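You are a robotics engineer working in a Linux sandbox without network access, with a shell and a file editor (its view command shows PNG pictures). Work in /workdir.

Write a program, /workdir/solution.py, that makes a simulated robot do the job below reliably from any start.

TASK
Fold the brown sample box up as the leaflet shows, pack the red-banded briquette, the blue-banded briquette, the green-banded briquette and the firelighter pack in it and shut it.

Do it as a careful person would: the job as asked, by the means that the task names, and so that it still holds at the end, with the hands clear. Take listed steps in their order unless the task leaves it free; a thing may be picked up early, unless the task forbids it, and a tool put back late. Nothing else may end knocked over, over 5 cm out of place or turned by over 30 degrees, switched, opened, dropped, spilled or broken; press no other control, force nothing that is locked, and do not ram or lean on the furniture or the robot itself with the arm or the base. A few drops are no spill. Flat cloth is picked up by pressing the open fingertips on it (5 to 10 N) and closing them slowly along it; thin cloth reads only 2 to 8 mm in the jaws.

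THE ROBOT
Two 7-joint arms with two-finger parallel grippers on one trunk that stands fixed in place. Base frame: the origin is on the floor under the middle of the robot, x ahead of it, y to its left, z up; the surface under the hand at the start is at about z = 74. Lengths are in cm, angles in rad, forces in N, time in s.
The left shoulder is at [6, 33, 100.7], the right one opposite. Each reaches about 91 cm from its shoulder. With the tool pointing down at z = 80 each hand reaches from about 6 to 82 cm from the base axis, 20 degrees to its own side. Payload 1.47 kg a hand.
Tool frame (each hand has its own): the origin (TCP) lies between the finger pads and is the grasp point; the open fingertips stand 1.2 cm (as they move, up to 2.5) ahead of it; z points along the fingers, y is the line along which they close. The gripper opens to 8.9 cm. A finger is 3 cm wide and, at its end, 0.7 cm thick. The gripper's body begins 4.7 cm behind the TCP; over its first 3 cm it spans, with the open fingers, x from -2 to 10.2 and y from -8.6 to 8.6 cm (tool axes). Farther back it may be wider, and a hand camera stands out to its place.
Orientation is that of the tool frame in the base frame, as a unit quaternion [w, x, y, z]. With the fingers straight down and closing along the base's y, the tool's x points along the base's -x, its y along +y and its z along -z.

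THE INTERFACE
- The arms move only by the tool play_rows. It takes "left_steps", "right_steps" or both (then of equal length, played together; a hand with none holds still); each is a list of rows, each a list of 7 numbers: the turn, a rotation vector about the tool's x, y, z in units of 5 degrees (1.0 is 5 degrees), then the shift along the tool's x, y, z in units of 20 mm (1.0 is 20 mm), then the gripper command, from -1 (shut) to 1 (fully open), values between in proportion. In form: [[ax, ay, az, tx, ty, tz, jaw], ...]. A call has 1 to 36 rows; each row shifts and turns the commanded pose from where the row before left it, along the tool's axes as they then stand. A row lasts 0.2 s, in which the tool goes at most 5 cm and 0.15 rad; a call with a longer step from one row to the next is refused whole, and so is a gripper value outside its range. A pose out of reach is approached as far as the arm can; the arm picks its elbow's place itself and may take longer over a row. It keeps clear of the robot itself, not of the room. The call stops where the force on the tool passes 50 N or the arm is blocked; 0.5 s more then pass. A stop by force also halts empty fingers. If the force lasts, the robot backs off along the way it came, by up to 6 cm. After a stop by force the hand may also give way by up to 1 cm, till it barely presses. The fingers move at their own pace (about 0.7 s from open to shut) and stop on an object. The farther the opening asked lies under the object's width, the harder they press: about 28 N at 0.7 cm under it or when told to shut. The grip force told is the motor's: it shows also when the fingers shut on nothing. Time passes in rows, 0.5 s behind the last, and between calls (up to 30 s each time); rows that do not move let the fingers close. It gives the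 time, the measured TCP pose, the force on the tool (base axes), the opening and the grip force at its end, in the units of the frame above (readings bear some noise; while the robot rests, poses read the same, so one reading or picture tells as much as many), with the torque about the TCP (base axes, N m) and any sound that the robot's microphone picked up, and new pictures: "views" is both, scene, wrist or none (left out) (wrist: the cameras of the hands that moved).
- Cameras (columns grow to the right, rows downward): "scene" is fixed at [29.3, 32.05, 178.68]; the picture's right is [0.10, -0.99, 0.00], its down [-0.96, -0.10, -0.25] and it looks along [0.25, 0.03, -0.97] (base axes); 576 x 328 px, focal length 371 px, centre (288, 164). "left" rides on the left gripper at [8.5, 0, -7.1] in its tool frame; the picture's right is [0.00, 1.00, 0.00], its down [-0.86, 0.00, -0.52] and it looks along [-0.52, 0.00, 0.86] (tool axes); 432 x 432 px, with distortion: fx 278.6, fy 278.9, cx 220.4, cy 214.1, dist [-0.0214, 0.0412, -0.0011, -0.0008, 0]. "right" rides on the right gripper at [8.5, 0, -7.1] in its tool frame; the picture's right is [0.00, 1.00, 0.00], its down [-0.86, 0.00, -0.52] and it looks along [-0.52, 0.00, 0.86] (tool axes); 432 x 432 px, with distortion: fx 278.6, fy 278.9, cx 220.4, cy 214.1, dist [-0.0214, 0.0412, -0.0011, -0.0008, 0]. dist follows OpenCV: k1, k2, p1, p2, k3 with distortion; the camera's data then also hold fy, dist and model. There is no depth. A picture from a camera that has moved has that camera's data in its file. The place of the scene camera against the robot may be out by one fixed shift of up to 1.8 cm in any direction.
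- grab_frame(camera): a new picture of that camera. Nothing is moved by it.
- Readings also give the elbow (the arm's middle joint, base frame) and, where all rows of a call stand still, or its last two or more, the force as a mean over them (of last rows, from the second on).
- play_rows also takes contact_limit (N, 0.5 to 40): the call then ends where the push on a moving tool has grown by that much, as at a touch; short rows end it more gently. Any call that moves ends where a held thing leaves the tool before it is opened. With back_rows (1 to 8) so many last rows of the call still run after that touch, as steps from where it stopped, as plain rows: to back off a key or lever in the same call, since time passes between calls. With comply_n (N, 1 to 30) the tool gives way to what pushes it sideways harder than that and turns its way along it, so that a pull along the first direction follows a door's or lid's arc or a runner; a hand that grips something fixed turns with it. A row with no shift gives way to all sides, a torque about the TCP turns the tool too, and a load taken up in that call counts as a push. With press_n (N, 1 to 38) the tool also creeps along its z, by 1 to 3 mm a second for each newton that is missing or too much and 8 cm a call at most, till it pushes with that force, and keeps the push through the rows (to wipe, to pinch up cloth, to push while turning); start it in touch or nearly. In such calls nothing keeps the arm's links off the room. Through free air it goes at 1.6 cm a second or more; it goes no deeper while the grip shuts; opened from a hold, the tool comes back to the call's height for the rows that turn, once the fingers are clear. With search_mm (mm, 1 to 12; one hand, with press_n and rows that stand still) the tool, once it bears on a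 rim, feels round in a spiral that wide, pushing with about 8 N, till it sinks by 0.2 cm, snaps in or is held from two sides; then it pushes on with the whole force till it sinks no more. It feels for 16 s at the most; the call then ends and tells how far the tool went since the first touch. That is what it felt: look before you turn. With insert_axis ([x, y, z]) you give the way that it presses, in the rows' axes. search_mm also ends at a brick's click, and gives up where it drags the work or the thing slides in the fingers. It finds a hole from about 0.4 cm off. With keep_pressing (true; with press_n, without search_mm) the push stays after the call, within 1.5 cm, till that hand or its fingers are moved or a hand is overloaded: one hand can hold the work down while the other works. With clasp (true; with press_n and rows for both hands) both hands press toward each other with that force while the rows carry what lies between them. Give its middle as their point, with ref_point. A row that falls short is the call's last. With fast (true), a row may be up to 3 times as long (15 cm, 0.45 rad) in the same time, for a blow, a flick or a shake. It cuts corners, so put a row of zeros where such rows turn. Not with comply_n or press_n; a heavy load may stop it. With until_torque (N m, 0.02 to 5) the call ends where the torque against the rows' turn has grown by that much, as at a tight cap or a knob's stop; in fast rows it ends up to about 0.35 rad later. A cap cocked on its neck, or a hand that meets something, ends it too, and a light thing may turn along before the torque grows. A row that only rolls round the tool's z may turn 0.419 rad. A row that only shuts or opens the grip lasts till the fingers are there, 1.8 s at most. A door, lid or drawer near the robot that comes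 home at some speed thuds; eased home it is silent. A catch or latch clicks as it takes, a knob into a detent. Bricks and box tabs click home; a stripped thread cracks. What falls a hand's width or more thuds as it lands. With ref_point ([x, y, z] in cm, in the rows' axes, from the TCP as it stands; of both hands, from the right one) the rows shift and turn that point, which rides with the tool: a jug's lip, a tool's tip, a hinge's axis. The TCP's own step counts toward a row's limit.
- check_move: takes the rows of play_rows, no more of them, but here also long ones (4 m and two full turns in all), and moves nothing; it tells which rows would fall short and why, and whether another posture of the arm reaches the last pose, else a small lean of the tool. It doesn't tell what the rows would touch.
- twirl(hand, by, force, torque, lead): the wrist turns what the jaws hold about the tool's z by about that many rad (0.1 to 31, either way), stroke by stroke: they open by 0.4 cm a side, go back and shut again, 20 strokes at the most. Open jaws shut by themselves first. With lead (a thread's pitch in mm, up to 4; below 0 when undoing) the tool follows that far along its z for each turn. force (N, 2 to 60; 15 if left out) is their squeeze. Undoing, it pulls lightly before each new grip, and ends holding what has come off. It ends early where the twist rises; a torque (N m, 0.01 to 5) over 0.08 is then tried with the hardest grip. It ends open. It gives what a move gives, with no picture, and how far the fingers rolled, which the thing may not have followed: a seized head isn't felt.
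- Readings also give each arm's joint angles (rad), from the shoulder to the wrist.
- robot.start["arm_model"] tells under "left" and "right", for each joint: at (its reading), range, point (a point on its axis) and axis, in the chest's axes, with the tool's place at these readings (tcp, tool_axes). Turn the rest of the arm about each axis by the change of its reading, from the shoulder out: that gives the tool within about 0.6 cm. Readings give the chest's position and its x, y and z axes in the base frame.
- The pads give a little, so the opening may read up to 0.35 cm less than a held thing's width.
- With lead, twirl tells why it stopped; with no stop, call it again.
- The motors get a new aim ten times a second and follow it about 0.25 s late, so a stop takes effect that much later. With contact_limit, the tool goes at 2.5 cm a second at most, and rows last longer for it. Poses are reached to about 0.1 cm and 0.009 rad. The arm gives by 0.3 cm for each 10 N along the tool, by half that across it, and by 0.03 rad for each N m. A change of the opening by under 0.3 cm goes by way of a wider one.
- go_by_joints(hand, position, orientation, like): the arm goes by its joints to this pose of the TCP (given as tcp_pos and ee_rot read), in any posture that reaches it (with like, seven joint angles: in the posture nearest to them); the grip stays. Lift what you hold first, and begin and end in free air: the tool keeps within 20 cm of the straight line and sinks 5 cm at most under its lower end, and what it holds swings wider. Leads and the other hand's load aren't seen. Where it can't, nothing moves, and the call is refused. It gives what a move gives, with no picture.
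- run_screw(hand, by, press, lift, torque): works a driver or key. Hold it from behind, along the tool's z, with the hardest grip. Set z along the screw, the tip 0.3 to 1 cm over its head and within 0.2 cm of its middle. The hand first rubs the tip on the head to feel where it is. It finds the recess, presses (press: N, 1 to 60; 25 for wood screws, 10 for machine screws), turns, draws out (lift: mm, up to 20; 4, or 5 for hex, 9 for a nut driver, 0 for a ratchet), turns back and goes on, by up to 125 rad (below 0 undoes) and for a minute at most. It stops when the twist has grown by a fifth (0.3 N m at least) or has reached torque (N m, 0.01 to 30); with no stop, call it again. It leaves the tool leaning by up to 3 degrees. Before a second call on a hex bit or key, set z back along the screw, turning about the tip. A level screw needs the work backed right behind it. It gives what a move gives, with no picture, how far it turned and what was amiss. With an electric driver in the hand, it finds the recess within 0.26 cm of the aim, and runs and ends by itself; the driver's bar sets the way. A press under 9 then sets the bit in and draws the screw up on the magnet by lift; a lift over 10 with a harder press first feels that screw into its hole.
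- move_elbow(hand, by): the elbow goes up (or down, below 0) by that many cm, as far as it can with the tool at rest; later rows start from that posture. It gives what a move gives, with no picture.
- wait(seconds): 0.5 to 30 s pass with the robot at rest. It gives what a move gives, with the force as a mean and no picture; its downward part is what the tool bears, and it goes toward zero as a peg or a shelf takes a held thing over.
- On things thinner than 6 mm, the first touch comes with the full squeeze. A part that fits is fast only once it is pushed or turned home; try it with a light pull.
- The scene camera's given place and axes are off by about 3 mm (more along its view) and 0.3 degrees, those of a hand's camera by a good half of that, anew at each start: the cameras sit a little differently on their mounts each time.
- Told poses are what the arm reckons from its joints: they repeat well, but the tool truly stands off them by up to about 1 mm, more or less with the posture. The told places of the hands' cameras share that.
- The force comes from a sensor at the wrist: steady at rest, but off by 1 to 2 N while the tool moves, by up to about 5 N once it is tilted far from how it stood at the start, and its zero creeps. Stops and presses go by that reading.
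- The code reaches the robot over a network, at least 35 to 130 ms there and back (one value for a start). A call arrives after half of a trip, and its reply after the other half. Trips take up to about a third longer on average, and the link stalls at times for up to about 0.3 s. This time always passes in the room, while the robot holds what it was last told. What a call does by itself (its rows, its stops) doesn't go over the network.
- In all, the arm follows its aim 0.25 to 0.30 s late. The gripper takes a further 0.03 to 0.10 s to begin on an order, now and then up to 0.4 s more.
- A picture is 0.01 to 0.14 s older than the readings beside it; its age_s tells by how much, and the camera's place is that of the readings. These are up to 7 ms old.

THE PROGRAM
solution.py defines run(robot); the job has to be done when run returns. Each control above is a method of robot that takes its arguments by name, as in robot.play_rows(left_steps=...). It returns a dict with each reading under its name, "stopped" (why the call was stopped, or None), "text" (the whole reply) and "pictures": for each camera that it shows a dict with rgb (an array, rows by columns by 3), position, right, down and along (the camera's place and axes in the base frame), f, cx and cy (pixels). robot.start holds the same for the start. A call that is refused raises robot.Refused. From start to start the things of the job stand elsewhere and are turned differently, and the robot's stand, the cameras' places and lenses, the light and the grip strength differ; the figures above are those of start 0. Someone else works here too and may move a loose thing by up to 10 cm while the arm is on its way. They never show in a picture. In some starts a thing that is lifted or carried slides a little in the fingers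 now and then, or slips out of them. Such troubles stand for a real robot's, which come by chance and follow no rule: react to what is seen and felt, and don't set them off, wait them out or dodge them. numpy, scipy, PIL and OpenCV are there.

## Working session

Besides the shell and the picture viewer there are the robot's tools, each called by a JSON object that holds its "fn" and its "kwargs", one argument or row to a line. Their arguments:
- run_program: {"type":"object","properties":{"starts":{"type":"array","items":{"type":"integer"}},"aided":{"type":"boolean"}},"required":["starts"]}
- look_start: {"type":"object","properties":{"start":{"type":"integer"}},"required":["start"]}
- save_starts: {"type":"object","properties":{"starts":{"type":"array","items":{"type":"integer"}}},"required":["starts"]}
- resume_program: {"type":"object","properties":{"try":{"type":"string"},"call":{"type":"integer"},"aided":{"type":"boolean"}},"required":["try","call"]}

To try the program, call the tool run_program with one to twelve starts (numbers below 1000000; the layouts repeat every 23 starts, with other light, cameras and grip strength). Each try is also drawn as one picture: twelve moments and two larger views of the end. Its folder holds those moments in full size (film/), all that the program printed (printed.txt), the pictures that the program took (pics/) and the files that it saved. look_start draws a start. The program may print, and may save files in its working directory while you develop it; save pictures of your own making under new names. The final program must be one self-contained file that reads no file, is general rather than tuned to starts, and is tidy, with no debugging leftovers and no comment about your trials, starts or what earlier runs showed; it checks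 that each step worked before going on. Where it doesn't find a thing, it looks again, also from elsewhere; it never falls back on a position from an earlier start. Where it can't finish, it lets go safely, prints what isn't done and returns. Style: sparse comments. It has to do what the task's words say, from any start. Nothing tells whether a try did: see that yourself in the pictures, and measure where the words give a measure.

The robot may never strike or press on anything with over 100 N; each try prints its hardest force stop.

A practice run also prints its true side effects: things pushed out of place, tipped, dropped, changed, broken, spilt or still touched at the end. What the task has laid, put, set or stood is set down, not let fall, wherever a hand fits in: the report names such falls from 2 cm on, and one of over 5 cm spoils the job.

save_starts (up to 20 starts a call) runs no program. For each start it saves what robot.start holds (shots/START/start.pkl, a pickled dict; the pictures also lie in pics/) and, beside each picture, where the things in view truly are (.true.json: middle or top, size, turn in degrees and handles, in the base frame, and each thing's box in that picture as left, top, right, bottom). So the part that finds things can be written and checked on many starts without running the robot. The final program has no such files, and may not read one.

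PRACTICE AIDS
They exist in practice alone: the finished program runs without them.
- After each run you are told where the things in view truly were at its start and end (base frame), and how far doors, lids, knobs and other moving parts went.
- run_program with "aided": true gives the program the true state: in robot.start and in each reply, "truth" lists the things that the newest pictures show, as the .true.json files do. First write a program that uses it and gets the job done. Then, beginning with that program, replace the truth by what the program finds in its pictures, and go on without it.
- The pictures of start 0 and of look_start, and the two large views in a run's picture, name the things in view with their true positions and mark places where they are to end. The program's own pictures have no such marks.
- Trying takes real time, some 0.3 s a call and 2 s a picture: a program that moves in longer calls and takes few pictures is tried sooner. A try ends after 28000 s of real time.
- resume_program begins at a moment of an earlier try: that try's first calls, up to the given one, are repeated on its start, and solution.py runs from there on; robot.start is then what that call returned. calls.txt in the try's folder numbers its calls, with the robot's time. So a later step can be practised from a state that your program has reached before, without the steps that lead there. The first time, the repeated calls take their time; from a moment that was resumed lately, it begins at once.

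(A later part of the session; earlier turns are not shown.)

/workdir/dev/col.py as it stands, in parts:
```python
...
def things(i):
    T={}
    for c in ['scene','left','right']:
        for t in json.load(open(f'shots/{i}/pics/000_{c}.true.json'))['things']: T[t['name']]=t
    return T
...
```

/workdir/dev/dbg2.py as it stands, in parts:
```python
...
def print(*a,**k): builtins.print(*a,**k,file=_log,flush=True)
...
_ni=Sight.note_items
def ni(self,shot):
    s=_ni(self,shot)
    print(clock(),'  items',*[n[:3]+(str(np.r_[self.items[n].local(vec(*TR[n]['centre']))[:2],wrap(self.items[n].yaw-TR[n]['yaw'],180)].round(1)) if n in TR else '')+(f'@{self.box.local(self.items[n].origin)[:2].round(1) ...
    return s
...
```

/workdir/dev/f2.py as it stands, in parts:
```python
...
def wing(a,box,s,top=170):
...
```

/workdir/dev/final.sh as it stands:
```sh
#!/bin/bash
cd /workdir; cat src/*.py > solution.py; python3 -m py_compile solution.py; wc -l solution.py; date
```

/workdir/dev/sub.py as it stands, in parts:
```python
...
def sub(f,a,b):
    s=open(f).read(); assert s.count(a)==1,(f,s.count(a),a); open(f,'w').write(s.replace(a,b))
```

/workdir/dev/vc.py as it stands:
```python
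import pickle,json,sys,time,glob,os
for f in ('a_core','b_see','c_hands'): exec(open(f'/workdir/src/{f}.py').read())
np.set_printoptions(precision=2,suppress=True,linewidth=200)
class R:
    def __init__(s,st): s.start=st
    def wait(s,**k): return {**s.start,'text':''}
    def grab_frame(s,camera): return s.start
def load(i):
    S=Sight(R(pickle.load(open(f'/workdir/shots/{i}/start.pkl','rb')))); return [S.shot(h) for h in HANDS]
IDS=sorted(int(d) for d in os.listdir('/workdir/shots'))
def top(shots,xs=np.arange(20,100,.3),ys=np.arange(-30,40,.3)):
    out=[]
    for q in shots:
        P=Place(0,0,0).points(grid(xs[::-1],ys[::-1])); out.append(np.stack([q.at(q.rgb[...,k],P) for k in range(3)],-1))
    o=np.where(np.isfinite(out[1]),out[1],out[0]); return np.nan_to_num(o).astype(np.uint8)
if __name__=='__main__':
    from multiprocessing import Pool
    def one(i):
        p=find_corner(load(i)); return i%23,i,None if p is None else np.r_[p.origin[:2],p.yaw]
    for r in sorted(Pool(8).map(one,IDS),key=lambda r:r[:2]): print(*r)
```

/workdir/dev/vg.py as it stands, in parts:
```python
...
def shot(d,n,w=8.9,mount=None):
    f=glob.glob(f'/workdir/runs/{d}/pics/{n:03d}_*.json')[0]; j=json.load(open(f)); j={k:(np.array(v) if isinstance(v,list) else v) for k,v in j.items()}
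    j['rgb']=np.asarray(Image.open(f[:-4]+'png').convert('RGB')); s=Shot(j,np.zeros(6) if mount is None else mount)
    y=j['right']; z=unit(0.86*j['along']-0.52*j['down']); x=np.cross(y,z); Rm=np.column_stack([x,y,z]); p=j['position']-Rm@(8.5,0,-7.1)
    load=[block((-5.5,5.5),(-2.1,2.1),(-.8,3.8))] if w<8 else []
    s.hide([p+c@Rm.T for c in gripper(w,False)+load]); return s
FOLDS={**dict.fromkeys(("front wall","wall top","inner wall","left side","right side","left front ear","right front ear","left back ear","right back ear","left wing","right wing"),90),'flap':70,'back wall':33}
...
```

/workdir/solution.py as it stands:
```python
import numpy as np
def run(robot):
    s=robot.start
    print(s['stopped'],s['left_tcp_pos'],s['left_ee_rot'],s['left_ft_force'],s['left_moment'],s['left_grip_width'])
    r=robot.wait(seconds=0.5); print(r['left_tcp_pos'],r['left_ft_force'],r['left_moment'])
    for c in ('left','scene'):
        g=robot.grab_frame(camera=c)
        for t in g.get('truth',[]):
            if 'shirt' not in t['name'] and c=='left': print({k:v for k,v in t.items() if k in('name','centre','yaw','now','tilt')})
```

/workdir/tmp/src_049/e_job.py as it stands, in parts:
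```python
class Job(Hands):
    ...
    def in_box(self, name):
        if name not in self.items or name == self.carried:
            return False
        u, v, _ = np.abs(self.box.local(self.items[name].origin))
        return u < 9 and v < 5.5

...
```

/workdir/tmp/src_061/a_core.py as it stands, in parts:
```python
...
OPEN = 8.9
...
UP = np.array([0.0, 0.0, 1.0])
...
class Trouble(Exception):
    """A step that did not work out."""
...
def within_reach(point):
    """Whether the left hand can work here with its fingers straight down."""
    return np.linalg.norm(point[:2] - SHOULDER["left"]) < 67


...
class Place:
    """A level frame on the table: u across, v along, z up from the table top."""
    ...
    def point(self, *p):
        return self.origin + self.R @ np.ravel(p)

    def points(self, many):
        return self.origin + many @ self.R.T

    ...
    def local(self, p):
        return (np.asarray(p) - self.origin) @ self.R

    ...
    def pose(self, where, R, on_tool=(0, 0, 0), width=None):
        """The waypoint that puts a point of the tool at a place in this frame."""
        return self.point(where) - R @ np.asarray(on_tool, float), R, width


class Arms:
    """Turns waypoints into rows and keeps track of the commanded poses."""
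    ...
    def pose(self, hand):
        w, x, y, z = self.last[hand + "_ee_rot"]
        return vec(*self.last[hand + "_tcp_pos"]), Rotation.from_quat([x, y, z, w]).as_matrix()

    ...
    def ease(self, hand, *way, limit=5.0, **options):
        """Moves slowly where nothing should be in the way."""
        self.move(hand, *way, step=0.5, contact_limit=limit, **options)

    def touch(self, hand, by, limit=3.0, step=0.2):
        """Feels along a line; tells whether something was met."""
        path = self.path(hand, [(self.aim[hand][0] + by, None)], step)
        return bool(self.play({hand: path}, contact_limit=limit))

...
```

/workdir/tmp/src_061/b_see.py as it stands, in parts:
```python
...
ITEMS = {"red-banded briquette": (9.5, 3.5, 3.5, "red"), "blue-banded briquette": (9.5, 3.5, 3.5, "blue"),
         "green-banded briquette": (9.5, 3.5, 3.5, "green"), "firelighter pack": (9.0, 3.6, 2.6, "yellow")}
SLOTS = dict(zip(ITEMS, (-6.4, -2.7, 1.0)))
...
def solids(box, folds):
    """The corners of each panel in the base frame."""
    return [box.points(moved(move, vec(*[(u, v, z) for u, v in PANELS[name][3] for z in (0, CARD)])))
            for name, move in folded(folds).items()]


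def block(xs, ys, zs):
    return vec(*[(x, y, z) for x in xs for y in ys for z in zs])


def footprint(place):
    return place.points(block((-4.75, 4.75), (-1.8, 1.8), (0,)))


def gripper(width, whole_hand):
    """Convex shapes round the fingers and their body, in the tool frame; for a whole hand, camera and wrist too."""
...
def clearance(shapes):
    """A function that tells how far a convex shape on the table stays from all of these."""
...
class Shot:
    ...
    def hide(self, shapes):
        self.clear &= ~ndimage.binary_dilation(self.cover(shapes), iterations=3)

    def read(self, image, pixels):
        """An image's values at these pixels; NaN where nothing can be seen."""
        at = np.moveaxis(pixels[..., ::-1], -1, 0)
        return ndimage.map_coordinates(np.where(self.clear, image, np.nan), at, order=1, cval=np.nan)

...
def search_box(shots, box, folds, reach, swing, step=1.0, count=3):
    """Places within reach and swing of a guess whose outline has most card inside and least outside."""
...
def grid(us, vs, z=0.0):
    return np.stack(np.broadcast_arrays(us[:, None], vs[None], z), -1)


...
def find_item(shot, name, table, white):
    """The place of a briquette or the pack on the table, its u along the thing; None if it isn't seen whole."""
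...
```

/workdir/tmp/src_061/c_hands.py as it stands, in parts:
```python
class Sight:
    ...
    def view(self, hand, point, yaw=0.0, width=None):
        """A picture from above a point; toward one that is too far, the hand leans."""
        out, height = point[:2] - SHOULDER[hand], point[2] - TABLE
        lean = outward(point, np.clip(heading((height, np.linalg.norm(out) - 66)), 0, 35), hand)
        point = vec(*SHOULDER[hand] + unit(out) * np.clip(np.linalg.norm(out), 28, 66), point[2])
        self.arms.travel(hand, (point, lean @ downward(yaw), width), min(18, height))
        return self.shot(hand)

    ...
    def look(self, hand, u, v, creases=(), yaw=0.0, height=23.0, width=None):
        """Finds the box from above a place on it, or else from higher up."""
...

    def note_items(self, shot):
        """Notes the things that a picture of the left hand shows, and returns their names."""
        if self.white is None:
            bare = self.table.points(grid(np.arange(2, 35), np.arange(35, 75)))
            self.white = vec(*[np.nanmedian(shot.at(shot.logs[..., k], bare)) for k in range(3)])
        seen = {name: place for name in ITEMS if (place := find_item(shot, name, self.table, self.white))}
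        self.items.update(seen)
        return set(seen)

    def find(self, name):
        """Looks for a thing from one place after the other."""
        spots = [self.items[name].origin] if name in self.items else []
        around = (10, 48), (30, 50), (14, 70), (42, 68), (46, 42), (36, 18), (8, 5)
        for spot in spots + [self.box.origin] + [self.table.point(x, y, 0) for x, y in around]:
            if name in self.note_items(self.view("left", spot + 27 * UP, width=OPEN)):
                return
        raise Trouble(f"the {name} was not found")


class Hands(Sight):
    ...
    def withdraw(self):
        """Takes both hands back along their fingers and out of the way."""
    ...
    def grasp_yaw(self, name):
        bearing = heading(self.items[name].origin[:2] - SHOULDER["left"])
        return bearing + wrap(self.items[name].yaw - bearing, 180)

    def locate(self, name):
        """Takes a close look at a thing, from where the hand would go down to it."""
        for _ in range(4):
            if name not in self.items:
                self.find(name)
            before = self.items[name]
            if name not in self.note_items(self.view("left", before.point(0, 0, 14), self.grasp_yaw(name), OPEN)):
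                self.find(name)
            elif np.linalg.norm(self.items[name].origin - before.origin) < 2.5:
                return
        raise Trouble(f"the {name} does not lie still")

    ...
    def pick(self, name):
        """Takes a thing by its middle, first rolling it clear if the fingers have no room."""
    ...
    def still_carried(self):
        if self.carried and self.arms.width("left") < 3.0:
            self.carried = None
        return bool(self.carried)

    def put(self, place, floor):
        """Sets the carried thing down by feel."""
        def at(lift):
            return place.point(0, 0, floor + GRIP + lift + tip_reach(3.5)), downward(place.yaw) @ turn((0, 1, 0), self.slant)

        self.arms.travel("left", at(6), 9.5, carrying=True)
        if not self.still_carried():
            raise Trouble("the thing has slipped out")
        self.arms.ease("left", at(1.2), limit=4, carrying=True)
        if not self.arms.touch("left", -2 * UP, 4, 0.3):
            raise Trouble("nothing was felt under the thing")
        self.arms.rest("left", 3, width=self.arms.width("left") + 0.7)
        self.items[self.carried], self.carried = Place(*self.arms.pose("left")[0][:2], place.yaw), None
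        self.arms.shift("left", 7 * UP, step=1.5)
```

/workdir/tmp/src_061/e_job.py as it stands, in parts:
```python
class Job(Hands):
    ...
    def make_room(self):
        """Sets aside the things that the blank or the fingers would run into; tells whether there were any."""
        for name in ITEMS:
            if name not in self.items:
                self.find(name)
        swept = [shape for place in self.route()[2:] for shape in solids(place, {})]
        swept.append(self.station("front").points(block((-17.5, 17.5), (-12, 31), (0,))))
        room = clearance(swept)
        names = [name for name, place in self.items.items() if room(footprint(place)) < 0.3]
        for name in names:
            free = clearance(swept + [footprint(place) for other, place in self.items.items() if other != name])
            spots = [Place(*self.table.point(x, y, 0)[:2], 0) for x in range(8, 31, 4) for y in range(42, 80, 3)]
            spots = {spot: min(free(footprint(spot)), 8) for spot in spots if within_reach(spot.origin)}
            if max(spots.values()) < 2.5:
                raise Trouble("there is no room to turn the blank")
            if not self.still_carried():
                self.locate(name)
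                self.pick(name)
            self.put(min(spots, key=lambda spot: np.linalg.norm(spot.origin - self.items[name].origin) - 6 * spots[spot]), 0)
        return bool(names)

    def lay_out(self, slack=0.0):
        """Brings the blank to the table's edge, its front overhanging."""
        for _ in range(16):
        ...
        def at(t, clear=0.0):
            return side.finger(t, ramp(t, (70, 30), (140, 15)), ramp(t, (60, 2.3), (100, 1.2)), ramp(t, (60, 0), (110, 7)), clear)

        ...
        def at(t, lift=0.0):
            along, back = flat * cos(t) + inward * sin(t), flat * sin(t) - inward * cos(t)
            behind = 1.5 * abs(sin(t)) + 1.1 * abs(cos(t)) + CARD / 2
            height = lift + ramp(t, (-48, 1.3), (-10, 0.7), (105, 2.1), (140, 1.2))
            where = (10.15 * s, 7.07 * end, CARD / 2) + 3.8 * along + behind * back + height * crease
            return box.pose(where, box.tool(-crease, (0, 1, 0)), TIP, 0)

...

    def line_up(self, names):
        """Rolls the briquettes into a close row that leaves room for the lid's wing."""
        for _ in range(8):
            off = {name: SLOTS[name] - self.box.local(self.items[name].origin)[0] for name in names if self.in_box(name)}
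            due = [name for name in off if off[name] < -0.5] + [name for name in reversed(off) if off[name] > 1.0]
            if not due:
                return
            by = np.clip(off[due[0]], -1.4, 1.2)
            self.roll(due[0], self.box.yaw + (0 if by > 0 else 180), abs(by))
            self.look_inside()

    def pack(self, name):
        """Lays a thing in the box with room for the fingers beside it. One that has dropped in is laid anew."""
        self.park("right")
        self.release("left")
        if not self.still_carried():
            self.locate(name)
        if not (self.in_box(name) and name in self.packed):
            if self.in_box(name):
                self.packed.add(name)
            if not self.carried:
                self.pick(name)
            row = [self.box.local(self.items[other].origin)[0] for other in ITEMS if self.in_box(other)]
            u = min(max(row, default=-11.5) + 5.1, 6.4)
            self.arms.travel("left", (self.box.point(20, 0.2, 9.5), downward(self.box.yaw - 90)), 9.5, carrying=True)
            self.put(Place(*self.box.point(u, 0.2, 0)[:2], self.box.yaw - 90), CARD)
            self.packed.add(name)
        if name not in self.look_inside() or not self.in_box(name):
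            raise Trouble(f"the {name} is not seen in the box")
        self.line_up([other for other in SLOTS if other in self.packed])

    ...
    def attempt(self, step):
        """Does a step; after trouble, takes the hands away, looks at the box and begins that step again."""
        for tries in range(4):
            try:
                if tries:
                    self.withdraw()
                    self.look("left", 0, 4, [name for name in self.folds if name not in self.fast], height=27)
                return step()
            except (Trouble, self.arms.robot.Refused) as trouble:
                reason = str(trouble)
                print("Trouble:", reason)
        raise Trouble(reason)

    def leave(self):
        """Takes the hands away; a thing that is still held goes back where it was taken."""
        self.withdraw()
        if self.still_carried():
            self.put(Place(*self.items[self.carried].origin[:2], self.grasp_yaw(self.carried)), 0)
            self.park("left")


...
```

```bash
cd /workdir && python3 - <<'EOF'
exec(open('/workdir/dev/vg.py').read().rsplit('if __name__',1)[0])
st=pickle.load(open('shots/4011/start.pkl','rb')); A=Arms(R(st)); p0,R0=A.pose('left'); c=st['pictures']['left']; F0=np.array([c[k] for k in('right','down','along')])
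print('camera in tool',(c['position']-p0)@R0)
def shot2(d,n,mount):
    s=shot(d,n,mount=mount); s.clear[:]=True; j=s.data; F=np.array([j[k] for k in('right','down','along')]); Rm=F.T@F0@R0; p=j['position']-Rm@((c['position']-p0)@R0)
    s.hide([p+q@Rm.T for q in gripper(8.9,False)]); return s
d='064_start4011'; table=Place(33.8,-9,0); s0=shot(d,2); bare=table.points(grid(np.arange(2,35),np.arange(35,75))); white=vec(*[np.nanmedian(s0.at(s0.logs[...,k],bare)) for k in range(3)])
m=np.zeros(6); S=[shot2(d,n,m) for n in (88,91,95)]
for s in S: s.hide([table.points(block((x,x+10),(-16,.3),(0,))) for x in range(-20,60,10)])
b=search_box(S,Place(37.5,10.5,-90),{},3,6)[0]; f=Fit(S,b,{},mounts=[m]); print(f.share,m)
box=Place(49.6,8.7,90); s=shot2(d,574,m)
print([(nm[:3],box.local(p.origin)[:2],round(p.yaw)) for nm in ITEMS if (p:=find_item(s,nm,table,white))])
EOF
```

```text
camera in tool [ 8.41 -0.05 -7.02]
0.9287410926365796 [ 0.2   0.21  0.43 -0.01  0.    0.  ]
[('fir', array([30.5 , -3.35]), 95)]
```

```bash
cd /workdir && python3 - <<'EOF'
exec(open('/workdir/dev/vg.py').read().rsplit('if __name__',1)[0])
d='064_start4011'; table=Place(33.8,-9,0); s0=shot(d,2); bare=table.points(grid(np.arange(2,35),np.arange(35,75))); white=vec(*[np.nanmedian(s0.at(s0.logs[...,k],bare)) for k in range(3)])
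m=vec(.2,.21,.43,-.007,0,0); box=Place(49.6,8.7,90)
s=shot(d,574,mount=m); print('mask row',np.argmin(s.clear[:,200]))
for row in (395,400,404,408,412,416,432):
    s.clear[:,150:300]=True; s.clear[row:]=False
    print(row,[(nm[:3],box.local(p.origin)[:2],round(p.yaw)) for nm in ITEMS if (p:=find_item(s,nm,table,white))])
s=shot(d,569,mount=m); print(569,[(nm[:3],box.local(p.origin)[:2],round(p.yaw)) for nm in ITEMS if (p:=find_item(s,nm,table,white))])
for n in (476,498,531):
    s=shot(d,n,mount=m); print(n,[(nm[:3],box.local(p.origin)[:2],round(p.yaw)) for nm in ITEMS if (p:=find_item(s,nm,table,white))])
EOF
sed -n '/^5[23][0-9] /p' runs/064_start4011/calls.txt | tr '\n' ';'
```

```text
mask row 402
395 [('fir', array([30.47, -3.35]), 95)]
400 [('fir', array([30.47, -3.35]), 95)]
404 [('fir', array([30.47, -3.35]), 95)]
408 [('fir', array([30.47, -3.35]), 95)]
412 [('gre', array([-0.82, -0.22]), 12), ('fir', array([30.47, -3.35]), 95)]
416 [('gre', array([-0.88,  0.27]), 168), ('fir', array([30.47, -3.35]), 95)]
432 [('blu', array([-6.36, -0.43]), 22), ('gre', array([-0.88,  0.27]), 168), ('fir', array([30.47, -3.35]), 95)]
569 [('red', array([-7.4 , -0.09]), 2), ('blu', array([-3.17,  0.29]), 164), ('gre', array([0.79, 0.25]), 178)]
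476 [('red', array([27.13,  8.16]), 54)]
498 [('blu', array([40.91,  8.19]), 174)]
531 [('gre', array([21.69, -9.73]), 6)]
520 947.4 s wait;521 947.5 s grab_frame;522 949.5 s play_rows;523 950.6 s play_rows;524 953.2 s play_rows;525 954.9 s play_rows;526 955.9 s play_rows;527 959.4 s play_rows;528 961.2 s play_rows;529 963.8 s play_rows;530 964.9 s play_rows;531 966.5 s play_rows;532 967.4 s play_rows;533 969.8 s play_rows;534 970.8 s play_rows;535 973.6 s play_rows;536 974.8 s wait;537 974.8 s grab_frame;538 976.1 s play_rows;539 978.3 s play_rows;
```

```bash
cd /workdir && python3 - <<'EOF'
exec(open('dev/sub.py').read())
sub(H,'''    def note_items(self, shot):
''','''    def note_items(self, shot, skip=frozenset()):
''')
sub(H,'''for name in ITEMS if (place := find_item(shot, name, self.table, self.white))}
        self.items.update(seen)
        return set(seen)
''','''for name in ITEMS.keys() - skip if (place := find_item(shot, name, self.table, self.white))}
        self.items.update(seen)
        return set(seen)

    def sees(self, name, point, yaw=0.0):
        """Looks for a thing from here. The packed ones are left as noted, since a wall may hide part of them."""
        return name in self.note_items(self.view("left", point, yaw, OPEN), self.packed - {name})
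''')
sub(H,'''if name in self.note_items(self.view("left", spot + 27 * UP, width=OPEN)):''','''if self.sees(name, spot + 27 * UP):''')
sub(H,'''if name not in self.note_items(self.view("left", before.point(0, 0, 14), self.grasp_yaw(name), OPEN)):''','''if not self.sees(name, before.point(0, 0, 14), self.grasp_yaw(name)):''')
sub(H,'''        self.arms.ease("left", at(1.2), limit=4, carrying=True)
        if not self.arms.touch("left", -2 * UP, 4, 0.3):
''','''        clear = 1.2 if floor else 3.0
        self.arms.ease("left", at(clear), limit=4, carrying=True)
        if not self.arms.touch("left", -(clear + 0.8) * UP, 4, 0.3):
''')
sub(H,'''    def put(self, place, floor):
''','''    def free_spot(self, name, shapes):
        """A place on the table for a thing, well clear of these shapes and of the other things."""
        free = clearance(shapes + [footprint(place) for other, place in self.items.items() if other != name])
        spots = [Place(*self.table.point(x, y, 0)[:2], 0) for x in range(8, 31, 4) for y in range(42, 80, 3)]
        spots = {spot: min(free(footprint(spot)), 8) for spot in spots if within_reach(spot.origin)}
        if max(spots.values()) < 2.5:
            raise Trouble(f"there is no room for the {name}")
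        return min(spots, key=lambda spot: np.linalg.norm(spot.origin - self.items[name].origin) - 6 * spots[spot])

    def put(self, place, floor=0.0):
''')
s=open(J).read(); a=s.index("            free = clearance(swept + [footprint"); b=s.index("        return bool(names)")
open(J,'w').write(s[:a]+'''            self.locate(name)
            spot = self.free_spot(name, swept)
            self.pick(name)
            self.put(spot)
'''+s[b:])
sub(J,'''    def line_up(self, names):
        """Rolls the briquettes into a close row that leaves room for the lid's wing."""
        for _ in range(8):
            off = {name: SLOTS[name] - self.box.local(self.items[name].origin)[0] for name in names if self.in_box(name)}
''','''    def line_up(self):
        """Rolls the packed briquettes into a close row that leaves room for the lid's wing."""
        for _ in range(8):
            off = {name: slot - self.box.local(self.items[name].origin)[0]
                   for name, slot in SLOTS.items() if name in self.packed and self.in_box(name)}
''')
sub(J,'''        if not self.still_carried():
            self.locate(name)
        if not (self.in_box(name) and name in self.packed):
            if self.in_box(name):
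                self.packed.add(name)
            if not self.carried:
                self.pick(name)
''','''        if not self.in_box(name):
            self.line_up()
        self.locate(name)
        if not (self.in_box(name) and name in self.packed):
            if self.in_box(name):
                self.packed.add(name)
            self.pick(name)
''')
sub(J,"u = min(max(row, default=-11.5) + 5.1, 6.4)","u = min(max(row, default=-11.7) + 5.3, 6.5)")
sub(J,"self.line_up([other for other in SLOTS if other in self.packed])","self.line_up()")
sub(J,'''                    self.withdraw()
                    self.look("left", 0, 4, [name for name in self.folds if name not in self.fast], height=27)
''','''                    self.leave()
                    loose = [name for name in self.folds if name not in self.fast]
                    self.note_items(self.look("left", 0, 4, loose, height=27))
''')
sub(J,'''        """Takes the hands away; a thing that is still held goes back where it was taken."""
''','''        """Takes the hands away and lays a thing that is still held on the table."""
''')
sub(J,'''self.put(Place(*self.items[self.carried].origin[:2], self.grasp_yaw(self.carried)), 0)''','''self.put(self.free_spot(self.carried, solids(self.box, self.folds)))''')
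s=open(D).read().replace("def ni(self,shot):\n    s=_ni(self,shot)","def ni(self,shot,*a):\n    s=_ni(self,shot,*a)"); open(D,'w').write(s)
EOF
sed -n '/def make_room/,/def lay_out/p;/def look_inside/,/def shut/p;/def attempt/,/^def run/p' src/e_job.py
```

```text
    def make_room(self):
        """Sets aside the things that the blank or the fingers would run into; tells whether there were any."""
        for name in ITEMS:
            if name not in self.items:
                self.find(name)
        swept = [shape for place in self.route()[2:] for shape in solids(place, {})]
        swept.append(self.station("front").points(block((-17.5, 17.5), (-12, 31), (0,))))
        room = clearance(swept)
        names = [name for name, place in self.items.items() if room(footprint(place)) < 0.3]
        for name in names:
            self.locate(name)
            spot = self.free_spot(name, swept)
            self.pick(name)
            self.put(spot)
        return bool(names)

    def lay_out(self, slack=0.0):
    def look_inside(self):
        return self.note_items(self.look("left", 0, -2, height=24, width=OPEN))

    def line_up(self):
        """Rolls the packed briquettes into a close row that leaves room for the lid's wing."""
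        for _ in range(8):
            off = {name: slot - self.box.local(self.items[name].origin)[0]
                   for name, slot in SLOTS.items() if name in self.packed and self.in_box(name)}
            due = [name for name in off if off[name] < -0.5] + [name for name in reversed(off) if off[name] > 1.0]
            if not due:
                return
            by = np.clip(off[due[0]], -1.4, 1.2)
            self.roll(due[0], self.box.yaw + (0 if by > 0 else 180), abs(by))
            self.look_inside()

    def pack(self, name):
        """Lays a thing in the box with room for the fingers beside it. One that has dropped in is laid anew."""
        self.park("right")
        self.release("left")
        if not self.in_box(name):
            self.line_up()
        self.locate(name)
        if not (self.in_box(name) and name in self.packed):
            if self.in_box(name):
                self.packed.add(name)
            self.pick(name)
            row = [self.box.local(self.items[other].origin)[0] for other in ITEMS if self.in_box(other)]
            u = min(max(row, default=-11.7) + 5.3, 6.5)
            self.arms.travel("left", (self.box.point(20, 0.2, 9.5), downward(self.box.yaw - 90)), 9.5, carrying=True)
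            self.put(Place(*self.box.point(u, 0.2, 0)[:2], self.box.yaw - 90), CARD)
            self.packed.add(name)
        if name not in self.look_inside() or not self.in_box(name):
            raise Trouble(f"the {name} is not seen in the box")
        self.line_up()

    def shut(self):
    def attempt(self, step):
        """Does a step; after trouble, takes the hands away, looks at the box and begins that step again."""
        for tries in range(4):
            try:
                if tries:
                    self.leave()
                    loose = [name for name in self.folds if name not in self.fast]
                    self.note_items(self.look("left", 0, 4, loose, height=27))
                return step()
            except (Trouble, self.arms.robot.Refused) as trouble:
                reason = str(trouble)
                print("Trouble:", reason)
        raise Trouble(reason)

    def leave(self):
        """Takes the hands away and lays a thing that is still held on the table."""
        self.withdraw()
        if self.still_carried():
            self.put(self.free_spot(self.carried, solids(self.box, self.folds)))
            self.park("left")


def run(robot):
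```

```bash
cd /workdir && python3 - <<'EOF'
import glob
exec(open('/workdir/dev/vg.py').read().rsplit('if __name__',1)[0])
d='064_start4011'; table=Place(33.8,-9,0); s0=shot(d,2); bare=table.points(grid(np.arange(2,35),np.arange(35,75))); white=[float(np.nanmedian(s0.at(s0.logs[...,k],bare))) for k in range(3)]
m=np.zeros(6); S=[shot(d,n,mount=m) for n in (88,91,95)]
for s in S: s.hide([table.points(block((x,x+10),(-16,.3),(0,))) for x in range(-20,60,10)])
b=search_box(S,Place(37.5,10.5,-90),{},3,6)[0]; f=Fit(S,b,{},mounts=[m])
names=list(ITEMS)
st=dict(step=22,clock=982.6,table=(33.8,-9,0),box=(49.6,8.7,90),white=white,folds=FOLDS,fast=[k for k in FOLDS if k not in('flap','back wall')],packed=names[:3],
 items=dict(zip(names,[(49.9,1.6,0),(49.5,6,0),(49.7,7.9,0),(52.8,39.7,95)])),mounts=dict(left=m.tolist(),right=[0.]*6),holding=dict(left=None,right=None),carried=names[3],gap=dict(left=2.5,right=0.),pressed=dict(left=False,right=False),clicks=2)
s=''.join(open(f).read() for f in sorted(glob.glob('src/*.py')))
open('solution.py','w').write(s+f"\nLAST=23; VERBOSE=0; STATE={[st]!r}\n"+open('dev/dbg2.py').read()+'''
_pack=Job.pack; FIRST=[1]
def pack(self,name):
    if FIRST: FIRST.pop(); raise Trouble("test")
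    _pack(self,name)
Job.pack=pack
''')
EOF
python3 -c "
import runpy;ns=runpy.run_path('/workdir/src/a_core.py')"; cat dev/log.sh
```

```text
#!/bin/bash
# log.sh [n last runs]
cd /workdir; date; for d in $(ls -d runs/* | sort -t/ -k2 -n | tail -${1:-1}); do echo "## $d"; grep -E "${G:-.}" $d/log.txt | sed -E '/===/ s/ (RS|LS|LFE|RFE|FW|WT|IW|LBE|RBE)=(8[5-9]|9[0-5])\b//g' | cut -c1-${W:-200} | tail -${T:-300}; tail -2 $d/printed.txt 2>/dev/null | cut -c1-200; done
```

{"fn": "resume_program", "kwargs": {
  "try": "064_start4011",
  "call": 541,
  "aided": true
}}

```text
start 4011: the program ran to its end; ended at 1075 s after 51 calls; force stops 0; side effects: firelighters was dropped, not set down; firelighter pack was let fall 14 cm into its place; picture: runs/067_start4011/film.png
truly, at the start (base frame, cm): brown sample box middle [55.3, 5.9, 74.1], turned -117.0 degrees; red-banded briquette middle [41.5, 36.1, 75.7], turned 53.0 degrees; brown sample box inside top [55.4, 5.9, 74.3], turned -117.0 degrees; blue-banded briquette middle [41.5, 49.7, 75.7], turned 172.0 degrees; green-banded briquette middle [59.5, 30.5, 75.7], turned 5.0 degrees; firelighter pack middle [52.8, 39.7, 75.3], turned 95.0 degrees; brown sample box front wall middle [46.5, 10.4, 74.1], turned to -0.0 degrees (shut 90.0, open 0.0); brown sample box wall top middle [44.0, 11.7, 74.1], turned to 0.0 degrees (shut 90.0, open 0.0); brown sample box right front ear middle [40.7, -0.8, 74.1], turned to -0.0 degrees (shut 90.0, open 0.0); brown sample box inner wall middle [41.5, 12.9, 74.1], turned to 0.0 degrees (shut 90.0, open 0.0); brown sample box right side middle [49.6, -5.3, 74.1], turned to 0.0 degrees (shut 90.0, open 0.0); brown sample box left front ear middle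 [52.1, 21.7, 74.1], turned to -0.0 degrees (shut 90.0, open 0.0); brown sample box back wall middle [64.1, 1.5, 74.1], turned to -0.0 degrees (shut 90.0, open 0.0); brown sample box right back ear middle [58.3, -9.7, 74.1], turned to 0.0 degrees (shut 90.0, open 0.0); brown sample box left side middle [61.0, 17.2, 74.1], turned to 0.0 degrees (shut 90.0, open 0.0); brown sample box left back ear middle [69.7, 12.7, 74.1], turned to 0.0 degrees (shut 90.0, open 0.0)
truly, at the end (base frame, cm): brown sample box middle [50.1, 8.6, 74.1], turned 91.0 degrees; red-banded briquette middle [50.5, 1.6, 76.1], turned 2.0 degrees; blue-banded briquette middle [50.1, 5.9, 76.0], turned -179.0 degrees; green-banded briquette middle [50.2, 9.4, 76.0], turned 1.0 degrees; firelighter pack middle [52.0, 8.0, 79.1], turned -4.0 degrees; brown sample box left lid wing middle [40.4, -1.3, 85.1], turned to 91.4 degrees (shut 90.0, open 0.0); folded green t-shirt middle [60.7, -27.0, 77.1], turned -89.0 degrees; brown sample box right lid wing middle [39.9, 18.0, 85.1], turned to 91.3 degrees (shut 90.0, open 0.0); brown sample box left side middle [50.3, -1.5, 76.6], turned to 89.0 degrees (shut 90.0, open 0.0); brown sample box left back ear middle [43.2, 1.0, 76.6], turned to 91.2 degrees (shut 90.0, open 0.0); brown sample box lid flap middle [39.2, 8.4, 92.2], turned to 73.4 degrees (shut 90.0, open 0.0); folded green t-shirt middle [61.0, -26.6, 75.0], turned -91.0 degrees; brown sample box lid middle [38.3, 8.3, 84.5], turned to 36.4 degrees (shut 90.0, open 0.0); brown sample box right side middle [49.8, 18.8, 76.6], turned to 89.0 degrees (shut 90.0, open 0.0); brown sample box right back ear middle [42.9, 15.9, 76.6], turned to 91.8 degrees (shut 90.0, open 0.0); brown sample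 box back wall middle [40.9, 8.4, 75.9], turned to 45.8 degrees (shut 90.0, open 0.0)
truly, parts that move: brown sample box front wall turns from 90 (shut) to 0 (open) degrees: -0 at the start, -0 to 89.4 on the way, 89.4 at the end; brown sample box wall top turns from 90 (shut) to 0 (open) degrees: 0 at the start, 0 to 85.9 on the way, 85.9 at the end; brown sample box right front ear turns from 90 (shut) to 0 (open) degrees: -0 at the start, -0 to 89.6 on the way, 89.6 at the end; brown sample box inner wall turns from 90 (shut) to 0 (open) degrees: 0 at the start, 0 to 93.2 on the way, 93.2 at the end; brown sample box right side turns from 90 (shut) to 0 (open) degrees: 0 at the start, 0 to 89.1 on the way, 89 at the end; brown sample box left front ear turns from 90 (shut) to 0 (open) degrees: -0 at the start, -0 to -0 on the way, -0 at the end; brown sample box back wall turns from 90 (shut) to 0 (open) degrees: -0 at the start, -0 to 90.7 on the way, 45.8 at the end; brown sample box right back ear turns from 90 (shut) to 0 (open) degrees: 0 at the start, 0 to 94.6 on the way, 91.8 at the end
```

```bash
cd /workdir && ls runs | tail -2; cut -c1-220 runs/067_start4011/log.txt; cat runs/067_start4011/printed.txt | tail -5
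```

```text
065_start4011
067_start4011
983s === 22 shutting the lid box(49.6,8.7,90) RS=89 LS=89 RFE=90 RBE=92 LBE=91 FW=89 WT=86 IW=93 BW=32 RW=91
   >>  ['heard: thud']
987s   fit#1 OK [15.8 17.5] 90.2 err [-0.16  0.02  0.2 ] 143 0.92 FLAP=73 BW=31/32 
987s   items
Trouble: the lid is caught
Trouble: nothing was felt under the thing
Trouble: nothing was felt under the thing
Trouble: nothing was felt under the thing
1068s === GAVE UP nothing was felt under the thing box(50.1,8.6,91) RS=89 LS=89 RFE=90 RBE=92 LBE=91 FW=89 WT=86 IW=93 BW=46 LID=36 FLAP=73 LW=91 RW=91
1075s end box(50.1,8.6,91) RS=89 LS=89 RFE=90 RBE=92 LBE=91 FW=89 WT=86 IW=93 BW=46 LID=36 FLAP=73 LW=91 RW=91
```

```bash
cd /workdir && sed -i "s/'step': 22/'step': 21/" solution.py && grep -c "'step': 21" solution.py
```

```text
1
```

{"fn": "resume_program", "kwargs": {
  "try": "064_start4011",
  "call": 541,
  "aided": true
}}

```text
start 4011: the program ran to its end; ended at 1122 s after 83 calls; force stops 0; side effects: none; picture: runs/068_start4011/film.png
truly, at the start (base frame, cm): brown sample box middle [55.3, 5.9, 74.1], turned -117.0 degrees; red-banded briquette middle [41.5, 36.1, 75.7], turned 53.0 degrees; brown sample box inside top [55.4, 5.9, 74.3], turned -117.0 degrees; blue-banded briquette middle [41.5, 49.7, 75.7], turned 172.0 degrees; green-banded briquette middle [59.5, 30.5, 75.7], turned 5.0 degrees; firelighter pack middle [52.8, 39.7, 75.3], turned 95.0 degrees; brown sample box front wall middle [46.5, 10.4, 74.1], turned to -0.0 degrees (shut 90.0, open 0.0); brown sample box wall top middle [44.0, 11.7, 74.1], turned to 0.0 degrees (shut 90.0, open 0.0); brown sample box right front ear middle [40.7, -0.8, 74.1], turned to -0.0 degrees (shut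 90.0, open 0.0); brown sample box inner wall middle [41.5, 12.9, 74.1], turned to 0.0 degrees (shut 90.0, open 0.0); brown sample box right side middle [49.6, -5.3, 74.1], turned to 0.0 degrees (shut 90.0, open 0.0); brown sample box left front ear middle [52.1, 21.7, 74.1], turned to -0.0 degrees (shut 90.0, open 0.0); brown sample box back wall middle [64.1, 1.5, 74.1], turned to -0.0 degrees (shut 90.0, open 0.0); brown sample box right back ear middle [58.3, -9.7, 74.1], turned to 0.0 degrees (shut 90.0, open 0.0); brown sample box left side middle [61.0, 17.2, 74.1], turned to 0.0 degrees (shut 90.0, open 0.0); brown sample box left back ear middle [69.7, 12.7, 74.1], turned to 0.0 degrees (shut 90.0, open 0.0)
truly, at the end (base frame, cm): brown sample box middle [49.6, 8.8, 74.1], turned 91.0 degrees; red-banded briquette middle [50.0, 1.7, 76.1], turned 1.0 degrees; brown sample box inside top [49.4, 8.8, 74.3], turned 91.0 degrees; blue-banded briquette middle [49.5, 6.0, 76.1], turned -179.0 degrees; green-banded briquette middle [49.7, 9.6, 76.1], turned 0.0 degrees; firelighter pack middle [49.6, 14.9, 75.6], turned 1.0 degrees; folded green t-shirt middle [60.7, -27.0, 77.1], turned -89.0 degrees; brown sample box left lid wing middle [49.3, -0.9, 77.3], turned to 91.4 degrees (shut 90.0, open 0.0); brown sample box left side middle [49.7, -1.4, 76.6], turned to 89.5 degrees (shut 90.0, open 0.0); brown sample box left back ear middle [42.6, 1.3, 76.6], turned to 89.4 degrees (shut 90.0, open 0.0); folded green t-shirt middle [61.0, -26.6, 75.0], turned -91.0 degrees; brown sample box right lid wing middle [49.1, 18.4, 77.3], turned to 91.3 degrees (shut 90.0, open 0.0); brown sample box right side middle [49.5, 18.9, 76.6], turned to 89.6 degrees (shut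 90.0, open 0.0); brown sample box right back ear middle [42.4, 16.1, 76.6], turned to 89.4 degrees (shut 90.0, open 0.0); brown sample box lid middle [48.9, 8.8, 79.1], turned to 91.9 degrees (shut 90.0, open 0.0); brown sample box back wall middle [42.1, 8.7, 76.6], turned to 87.4 degrees (shut 90.0, open 0.0)
truly, parts that move: brown sample box front wall turns from 90 (shut) to 0 (open) degrees: -0 at the start, -0 to 89.4 on the way, 89.4 at the end; brown sample box wall top turns from 90 (shut) to 0 (open) degrees: 0 at the start, 0 to 85.9 on the way, 85.9 at the end; brown sample box right front ear turns from 90 (shut) to 0 (open) degrees: -0 at the start, -0 to 89.6 on the way, 89.6 at the end; brown sample box inner wall turns from 90 (shut) to 0 (open) degrees: 0 at the start, 0 to 93.2 on the way, 93.2 at the end; brown sample box right side turns from 90 (shut) to 0 (open) degrees: 0 at the start, 0 to 89.6 on the way, 89.6 at the end; brown sample box left front ear turns from 90 (shut) to 0 (open) degrees: -0 at the start, -0 to -0 on the way, -0 at the end; brown sample box back wall turns from 90 (shut) to 0 (open) degrees: -0 at the start, -0 to 90.6 on the way, 87.4 at the end; brown sample box right back ear turns from 90 (shut) to 0 (open) degrees: 0 at the start, 0 to 91.6 on the way, 89.4 at the end
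```

```bash
cd /workdir && d=$(ls -d runs/* | tail -1); echo $d; cut -c1-200 $d/log.txt
```

```text
runs/068_start4011
983s === 21 packing the firelighter pack box(49.6,8.7,90) RS=89 LS=89 RFE=90 RBE=92 LBE=91 FW=89 WT=86 IW=93 BW=32 RW=91
Trouble: test
1007s   fit#1 OK [15.9 17.5] 90.3 err [-0.16 -0.07  0.29] 96 0.99 FLAP=70/73 BW=29/32 
1007s   items red[ 0.   0.3 -1. ]@[-7.2 -0.2] blu[0.  0.3 3. ]@[-2.8  0.2] gre[-0. -0.  2.]@[ 1. -0.]
1013s   items fir[-0.4 -0.1  0. ]
1015s    MOVED firelighter pack [54.4, 39.1, 75.3] [54.1, 29.8, 75.3]
Trouble: the firelighter pack is not between the fingers
1031s   fit#2 OK [15.7 17.6] 90.3 err [-0.14  0.1   0.28] 104 0.94 FLAP=75/73 BW=31/32 
1031s   items red[-0.   0.3  1. ]@[-7.3 -0.4] blu[0.  0.3 5. ]@[-2.8  0. ] gre[-0. -0.  2.]@[ 1.  -0.2]
1038s   items fir[-0.3 -0.2 -1. ]
1040s   items fir[-0.3 -0.  -1. ]
1063s   fit#3 OK [15.7 17.5] 90.2 err [-0.16  0.05  0.21] 185 0.92 FLAP=73/73 BW=31/32 
1063s   items red[0.2 0.3 1. ]@[-7.2 -0.1] blu[ -0.   -0.6 -15. ]@[-3.1  0.2] gre[0.2 0.  0. ]@[1.  0.1] fir[-0.5  0.2  0. ]@[6.5 0.4]
1063s === 22 shutting the lid box(49.6,8.7,90) RS=89 LS=89 RFE=90 RBE=92 LBE=91 FW=89 WT=86 IW=93 BW=32 FLAP=73 LW=92 RW=91
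1066s   fit#4 OK [15.7 17.5] 90.2 err [-0.17  0.05  0.22] 182 0.91 FLAP=73/73 BW=31/32 
1066s   items red[0.2 0.3 1. ]@[-7.2 -0.1] blu[  0.   -0.5 -17. ]@[-3.   0.2] gre[0.2 0.  0. ]@[1.  0.1] fir[-0.5  0.1  0. ]@[6.4 0.4]
1117s   fit#5 OK [16.1 18.1] 90.6 err [ 0.31 -0.26 -0.44] 197 0.98 FLAP=90/88 BW=88/87 LID=92/92 
1117s === DONE box(49.6,8.8,91) RS=90 LS=90 RFE=90 RBE=89 LBE=89 FW=89 WT=86 IW=93 BW=87 LID=92 FLAP=88 LW=91 RW=91 rF[-1 -1  0]
1122s end box(49.6,8.8,91) RS=90 LS=90 RFE=90 RBE=89 LBE=89 FW=89 WT=86 IW=93 BW=87 LID=92 FLAP=88 LW=91 RW=91
```

```bash
cd /workdir && dev/final.sh && rm -rf tmp/src_069 && cp -r src tmp/src_069 && python3 -m pyflakes solution.py 2>&1 | head -5
```

```text
1396 solution.py
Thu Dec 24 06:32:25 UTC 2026
python3.13: No module named pyflakes
```

{"fn": "run_program", "kwargs": {
  "starts": [5000,5001,5002,5003,5004,5005,5006,5007,5008,5009,5010,5011]
}}

```text
start 5000: the program ran to its end; ended at 972 s after 527 calls; force stops 0; side effects: none; picture: runs/069_start5000/film.png
truly, at the start (base frame, cm): brown sample box middle [55.3, 5.9, 74.1], turned -117.0 degrees; red-banded briquette middle [41.5, 36.1, 75.7], turned 53.0 degrees; brown sample box inside top [55.4, 5.9, 74.3], turned -117.0 degrees; blue-banded briquette middle [41.5, 49.7, 75.7], turned 172.0 degrees; green-banded briquette middle [59.5, 30.5, 75.7], turned 5.0 degrees; firelighter pack middle [52.8, 39.7, 75.3], turned 95.0 degrees; brown sample box inner wall middle [41.5, 12.9, 74.1], turned to 0.0 degrees (shut 90.0, open 0.0); brown sample box wall top middle [44.0, 11.7, 74.1], turned to 0.0 degrees (shut 90.0, open 0.0); brown sample box right front ear middle [40.7, -0.8, 74.1], turned to -0.0 degrees (shut 90.0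, open 0.0); brown sample box front wall middle [46.5, 10.4, 74.1], turned to -0.0 degrees (shut 90.0, open 0.0); brown sample box right side middle [49.6, -5.3, 74.1], turned to 0.0 degrees (shut 90.0, open 0.0); brown sample box left front ear middle [52.1, 21.7, 74.1], turned to -0.0 degrees (shut 90.0, open 0.0); brown sample box left side middle [61.0, 17.2, 74.1], turned to 0.0 degrees (shut 90.0, open 0.0); brown sample box right back ear middle [58.3, -9.7, 74.1], turned to 0.0 degrees (shut 90.0, open 0.0); brown sample box back wall middle [64.1, 1.5, 74.1], turned to -0.0 degrees (shut 90.0, open 0.0)
truly, at the end (base frame, cm): brown sample box middle [49.8, 8.8, 74.1], turned 91.0 degrees; red-banded briquette middle [49.9, 2.3, 76.1], turned 1.0 degrees; brown sample box inside top [49.6, 8.8, 74.3], turned 91.0 degrees; blue-banded briquette middle [49.8, 5.8, 76.0], turned -179.0 degrees; green-banded briquette middle [49.7, 9.3, 76.0], turned 1.0 degrees; firelighter pack middle [49.8, 15.4, 75.6], turned 1.0 degrees; folded green t-shirt middle [60.7, -27.0, 77.1], turned -89.0 degrees; brown sample box left lid wing middle [49.5, -0.8, 77.3], turned to 90.5 degrees (shut 90.0, open 0.0); brown sample box left side middle [49.9, -1.3, 76.6], turned to 89.6 degrees (shut 90.0, open 0.0); brown sample box left back ear middle [42.8, 1.4, 76.6], turned to 90.3 degrees (shut 90.0, open 0.0); folded green t-shirt middle [61.0, -26.6, 75.0], turned -91.0 degrees; brown sample box right lid wing middle [49.3, 18.5, 77.3], turned to 90.3 degrees (shut 90.0, open 0.0); brown sample box right side middle [49.7, 19.0, 76.6], turned to 89.6 degrees (shut 90.0, open 0.0); brown sample box right back ear middle [42.7, 16.2, 76.6], turned to 90.3 degrees (shut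 90.0, open 0.0); brown sample box lid middle [49.1, 8.8, 79.2], turned to 91.6 degrees (shut 90.0, open 0.0); brown sample box back wall middle [42.3, 8.8, 76.6], turned to 87.4 degrees (shut 90.0, open 0.0)
truly, parts that move: brown sample box inner wall turns from 90 (shut) to 0 (open) degrees: 0 at the start, 0 to 106.7 on the way, 94.4 at the end; brown sample box wall top turns from 90 (shut) to 0 (open) degrees: 0 at the start, 0 to 97.5 on the way, 84.7 at the end; brown sample box right front ear turns from 90 (shut) to 0 (open) degrees: -0 at the start, -78.9 to 145.2 on the way, 89.6 at the end; brown sample box front wall turns from 90 (shut) to 0 (open) degrees: -0 at the start, -0.3 to 90.6 on the way, 89.4 at the end; brown sample box right side turns from 90 (shut) to 0 (open) degrees: 0 at the start, 0 to 161.2 on the way, 89.6 at the end; brown sample box left front ear turns from 90 (shut) to 0 (open) degrees: -0 at the start, -78.4 to 145.8 on the way, 89.6 at the end; brown sample box left side turns from 90 (shut) to 0 (open) degrees: 0 at the start, 0 to 161 on the way, 89.6 at the end; brown sample box right back ear turns from 90 (shut) to 0 (open) degrees: 0 at the start, -78.9 to 168.8 on the way, 90.3 at the end

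start 5001: the program ran to its end; ended at 1153 s after 643 calls; force stops 0; side effects: none; picture: runs/069_start5001/film.png
truly, at the start (base frame, cm): brown sample box middle [56.3, 20.0, 74.1], turned 102.0 degrees; red-banded briquette middle [51.5, 64.4, 75.7], turned 103.0 degrees; brown sample box inside top [56.1, 20.0, 74.3], turned 102.0 degrees; blue-banded briquette middle [42.8, 47.6, 75.7], turned 103.0 degrees; green-banded briquette middle [52.4, 47.2, 75.7], turned -72.0 degrees; firelighter pack middle [62.8, 53.4, 75.3], turned 173.0 degrees; brown sample box left back ear middle [49.3, 5.7, 74.1], turned to 0.0 degrees (shut 90.0, open 0.0); brown sample box left lid wing middle [39.6, 4.6, 74.1], turned to 0.0 degrees (shut 90.0, open 0.0); brown sample box left side middle [58.9, 7.7, 74.1], turned to 0.0 degrees (shut 90.0, open 0.0); brown sample box back wall middle [46.6, 18.0, 74.1], turned to -0.0 degrees (shut 90.0, open 0.0); brown sample box lid middle [37.5, 16.0, 74.1], turned to -0.0 degrees (shut 90.0, open 0.0); brown sample box lid flap middle [28.8, 14.1, 74.1], turned to -0.0 degrees (shut 90.0, open 0.0); folded green t-shirt middle [60.7, -17.0, 77.1], turned -89.0 degrees; brown sample box left front ear middle [68.7, 9.8, 74.1], turned to -0.0 degrees (shut 90.0, open 0.0); folded green t-shirt middle [61.0, -16.6, 75.0], turned -91.0 degrees; brown sample box right lid wing middle [34.7, 27.2, 74.1], turned to 0.0 degrees (shut 90.0, open 0.0)
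truly, at the end (base frame, cm): brown sample box middle [49.7, 18.7, 74.1], turned 91.0 degrees; red-banded briquette middle [49.9, 12.2, 76.1], turned 1.0 degrees; brown sample box inside top [49.5, 18.7, 74.3], turned 91.0 degrees; blue-banded briquette middle [49.8, 15.8, 76.1], turned 0.0 degrees; green-banded briquette middle [49.9, 19.6, 76.1], turned 1.0 degrees; firelighter pack middle [49.7, 25.2, 75.6], turned -179.0 degrees; folded green t-shirt middle [60.7, -17.0, 77.1], turned -89.0 degrees; brown sample box left lid wing middle [49.4, 9.0, 77.3], turned to 89.5 degrees (shut 90.0, open 0.0); brown sample box left side middle [49.8, 8.5, 76.6], turned to 89.6 degrees (shut 90.0, open 0.0); brown sample box left back ear middle [42.7, 11.2, 76.6], turned to 89.8 degrees (shut 90.0, open 0.0); folded green t-shirt middle [61.0, -16.6, 75.0], turned -91.0 degrees; brown sample box right lid wing middle [49.2, 28.4, 77.3], turned to 90.4 degrees (shut 90.0, open 0.0); brown sample box right side middle [49.6, 28.8, 76.6], turned to 89.6 degrees (shut 90.0, open 0.0); brown sample box right back ear middle [42.5, 26.0, 76.6], turned to 89.8 degrees (shut 90.0, open 0.0); brown sample box lid middle [49.0, 18.7, 79.2], turned to 91.6 degrees (shut 90.0, open 0.0); brown sample box back wall middle [42.2, 18.6, 76.6], turned to 87.4 degrees (shut 90.0, open 0.0)
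truly, parts that move: brown sample box left back ear turns from 90 (shut) to 0 (open) degrees: 0 at the start, -78.8 to 168.8 on the way, 89.8 at the end; brown sample box left lid wing turns from 90 (shut) to 0 (open) degrees: 0 at the start, 0 to 164.1 on the way, 89.5 at the end; brown sample box left side turns from 90 (shut) to 0 (open) degrees: 0 at the start, 0 to 161.3 on the way, 89.6 at the end; brown sample box back wall turns from 90 (shut) to 0 (open) degrees: -0 at the start, -0.1 to 87.4 on the way, 87.4 at the end; brown sample box lid turns from 90 (shut) to 0 (open) degrees: -0 at the start, -2.1 to 92.2 on the way, 91.6 at the end; brown sample box lid flap turns from 90 (shut) to 0 (open) degrees: -0 at the start, -0 to 142.4 on the way, 87.9 at the end; brown sample box left front ear turns from 90 (shut) to 0 (open) degrees: -0 at the start, -78.9 to 144.2 on the way, 89.6 at the end; brown sample box right lid wing turns from 90 (shut) to 0 (open) degrees: 0 at the start, 0 to 165.9 on the way, 90.4 at the end

start 5002: the program ran to its end; ended at 949 s after 530 calls; force stops 0; side effects: none; picture: runs/069_start5002/film.png
truly, at the start (base frame, cm): brown sample box middle [57.0, 15.0, 74.1], turned -98.0 degrees; red-banded briquette middle [50.7, 36.8, 75.7], turned 174.0 degrees; brown sample box inside top [57.1, 15.0, 74.3], turned -98.0 degrees; blue-banded briquette middle [74.7, 46.0, 75.7], turned 32.0 degrees; green-banded briquette middle [63.1, 38.2, 75.7], turned -131.0 degrees; firelighter pack middle [60.7, 56.4, 75.3], turned -33.0 degrees; brown sample box right front ear middle [45.4, 3.9, 74.1], turned to -0.0 degrees (shut 90.0, open 0.0); brown sample box inner wall middle [41.7, 17.1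, 74.1], turned to -0.0 degrees (shut 90.0, open 0.0); brown sample box wall top middle [44.4, 16.7, 74.1], turned to -0.0 degrees (shut 90.0, open 0.0); brown sample box front wall middle [47.2, 16.3, 74.1], turned to -0.0 degrees (shut 90.0, open 0.0); brown sample box right side middle [55.3, 2.5, 74.1], turned to 0.0 degrees (shut 90.0, open 0.0); brown sample box left front ear middle [48.7, 28.8, 74.1], turned to -0.0 degrees (shut 90.0, open 0.0); brown sample box right back ear middle [65.1, 1.3, 74.1], turned to 0.0 degrees (shut 90.0, open 0.0); brown sample box back wall middle [66.8, 13.8, 74.1], turned to -0.0 degrees (shut 90.0, open 0.0); brown sample box left side middle [58.6, 27.6, 74.1], turned to 0.0 degrees (shut 90.0, open 0.0)
truly, at the end (base frame, cm): brown sample box middle [49.9, 13.9, 74.1], turned 91.0 degrees; red-banded briquette middle [49.9, 7.3, 76.0], turned -180.0 degrees; brown sample box inside top [49.8, 13.9, 74.3], turned 91.0 degrees; blue-banded briquette middle [49.7, 10.8, 76.1], turned 0.0 degrees; green-banded briquette middle [49.8, 15.2, 76.1], turned -179.0 degrees; firelighter pack middle [50.1, 20.4, 75.6], turned 1.0 degrees; brown sample box left lid wing middle [49.6, 4.2, 77.3], turned to 90.0 degrees (shut 90.0, open 0.0); brown sample box left side middle [50.0, 3.8, 76.6], turned to 89.5 degrees (shut 90.0, open 0.0); folded green t-shirt middle [65.7, -21.9, 77.1], turned -89.0 degrees; brown sample box left back ear middle [42.9, 6.4, 76.6], turned to 89.4 degrees (shut 90.0, open 0.0); folded green t-shirt middle [66.0, -21.5, 75.0], turned -91.0 degrees; brown sample box right lid wing middle [49.4, 23.6, 77.3], turned to 91.3 degrees (shut 90.0, open 0.0); brown sample box right side middle [49.8, 24.1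, 76.6], turned to 89.6 degrees (shut 90.0, open 0.0); brown sample box lid middle [49.2, 13.9, 79.2], turned to 91.8 degrees (shut 90.0, open 0.0); brown sample box right back ear middle [42.8, 21.3, 76.6], turned to 89.4 degrees (shut 90.0, open 0.0); brown sample box back wall middle [42.4, 13.9, 76.6], turned to 87.3 degrees (shut 90.0, open 0.0)
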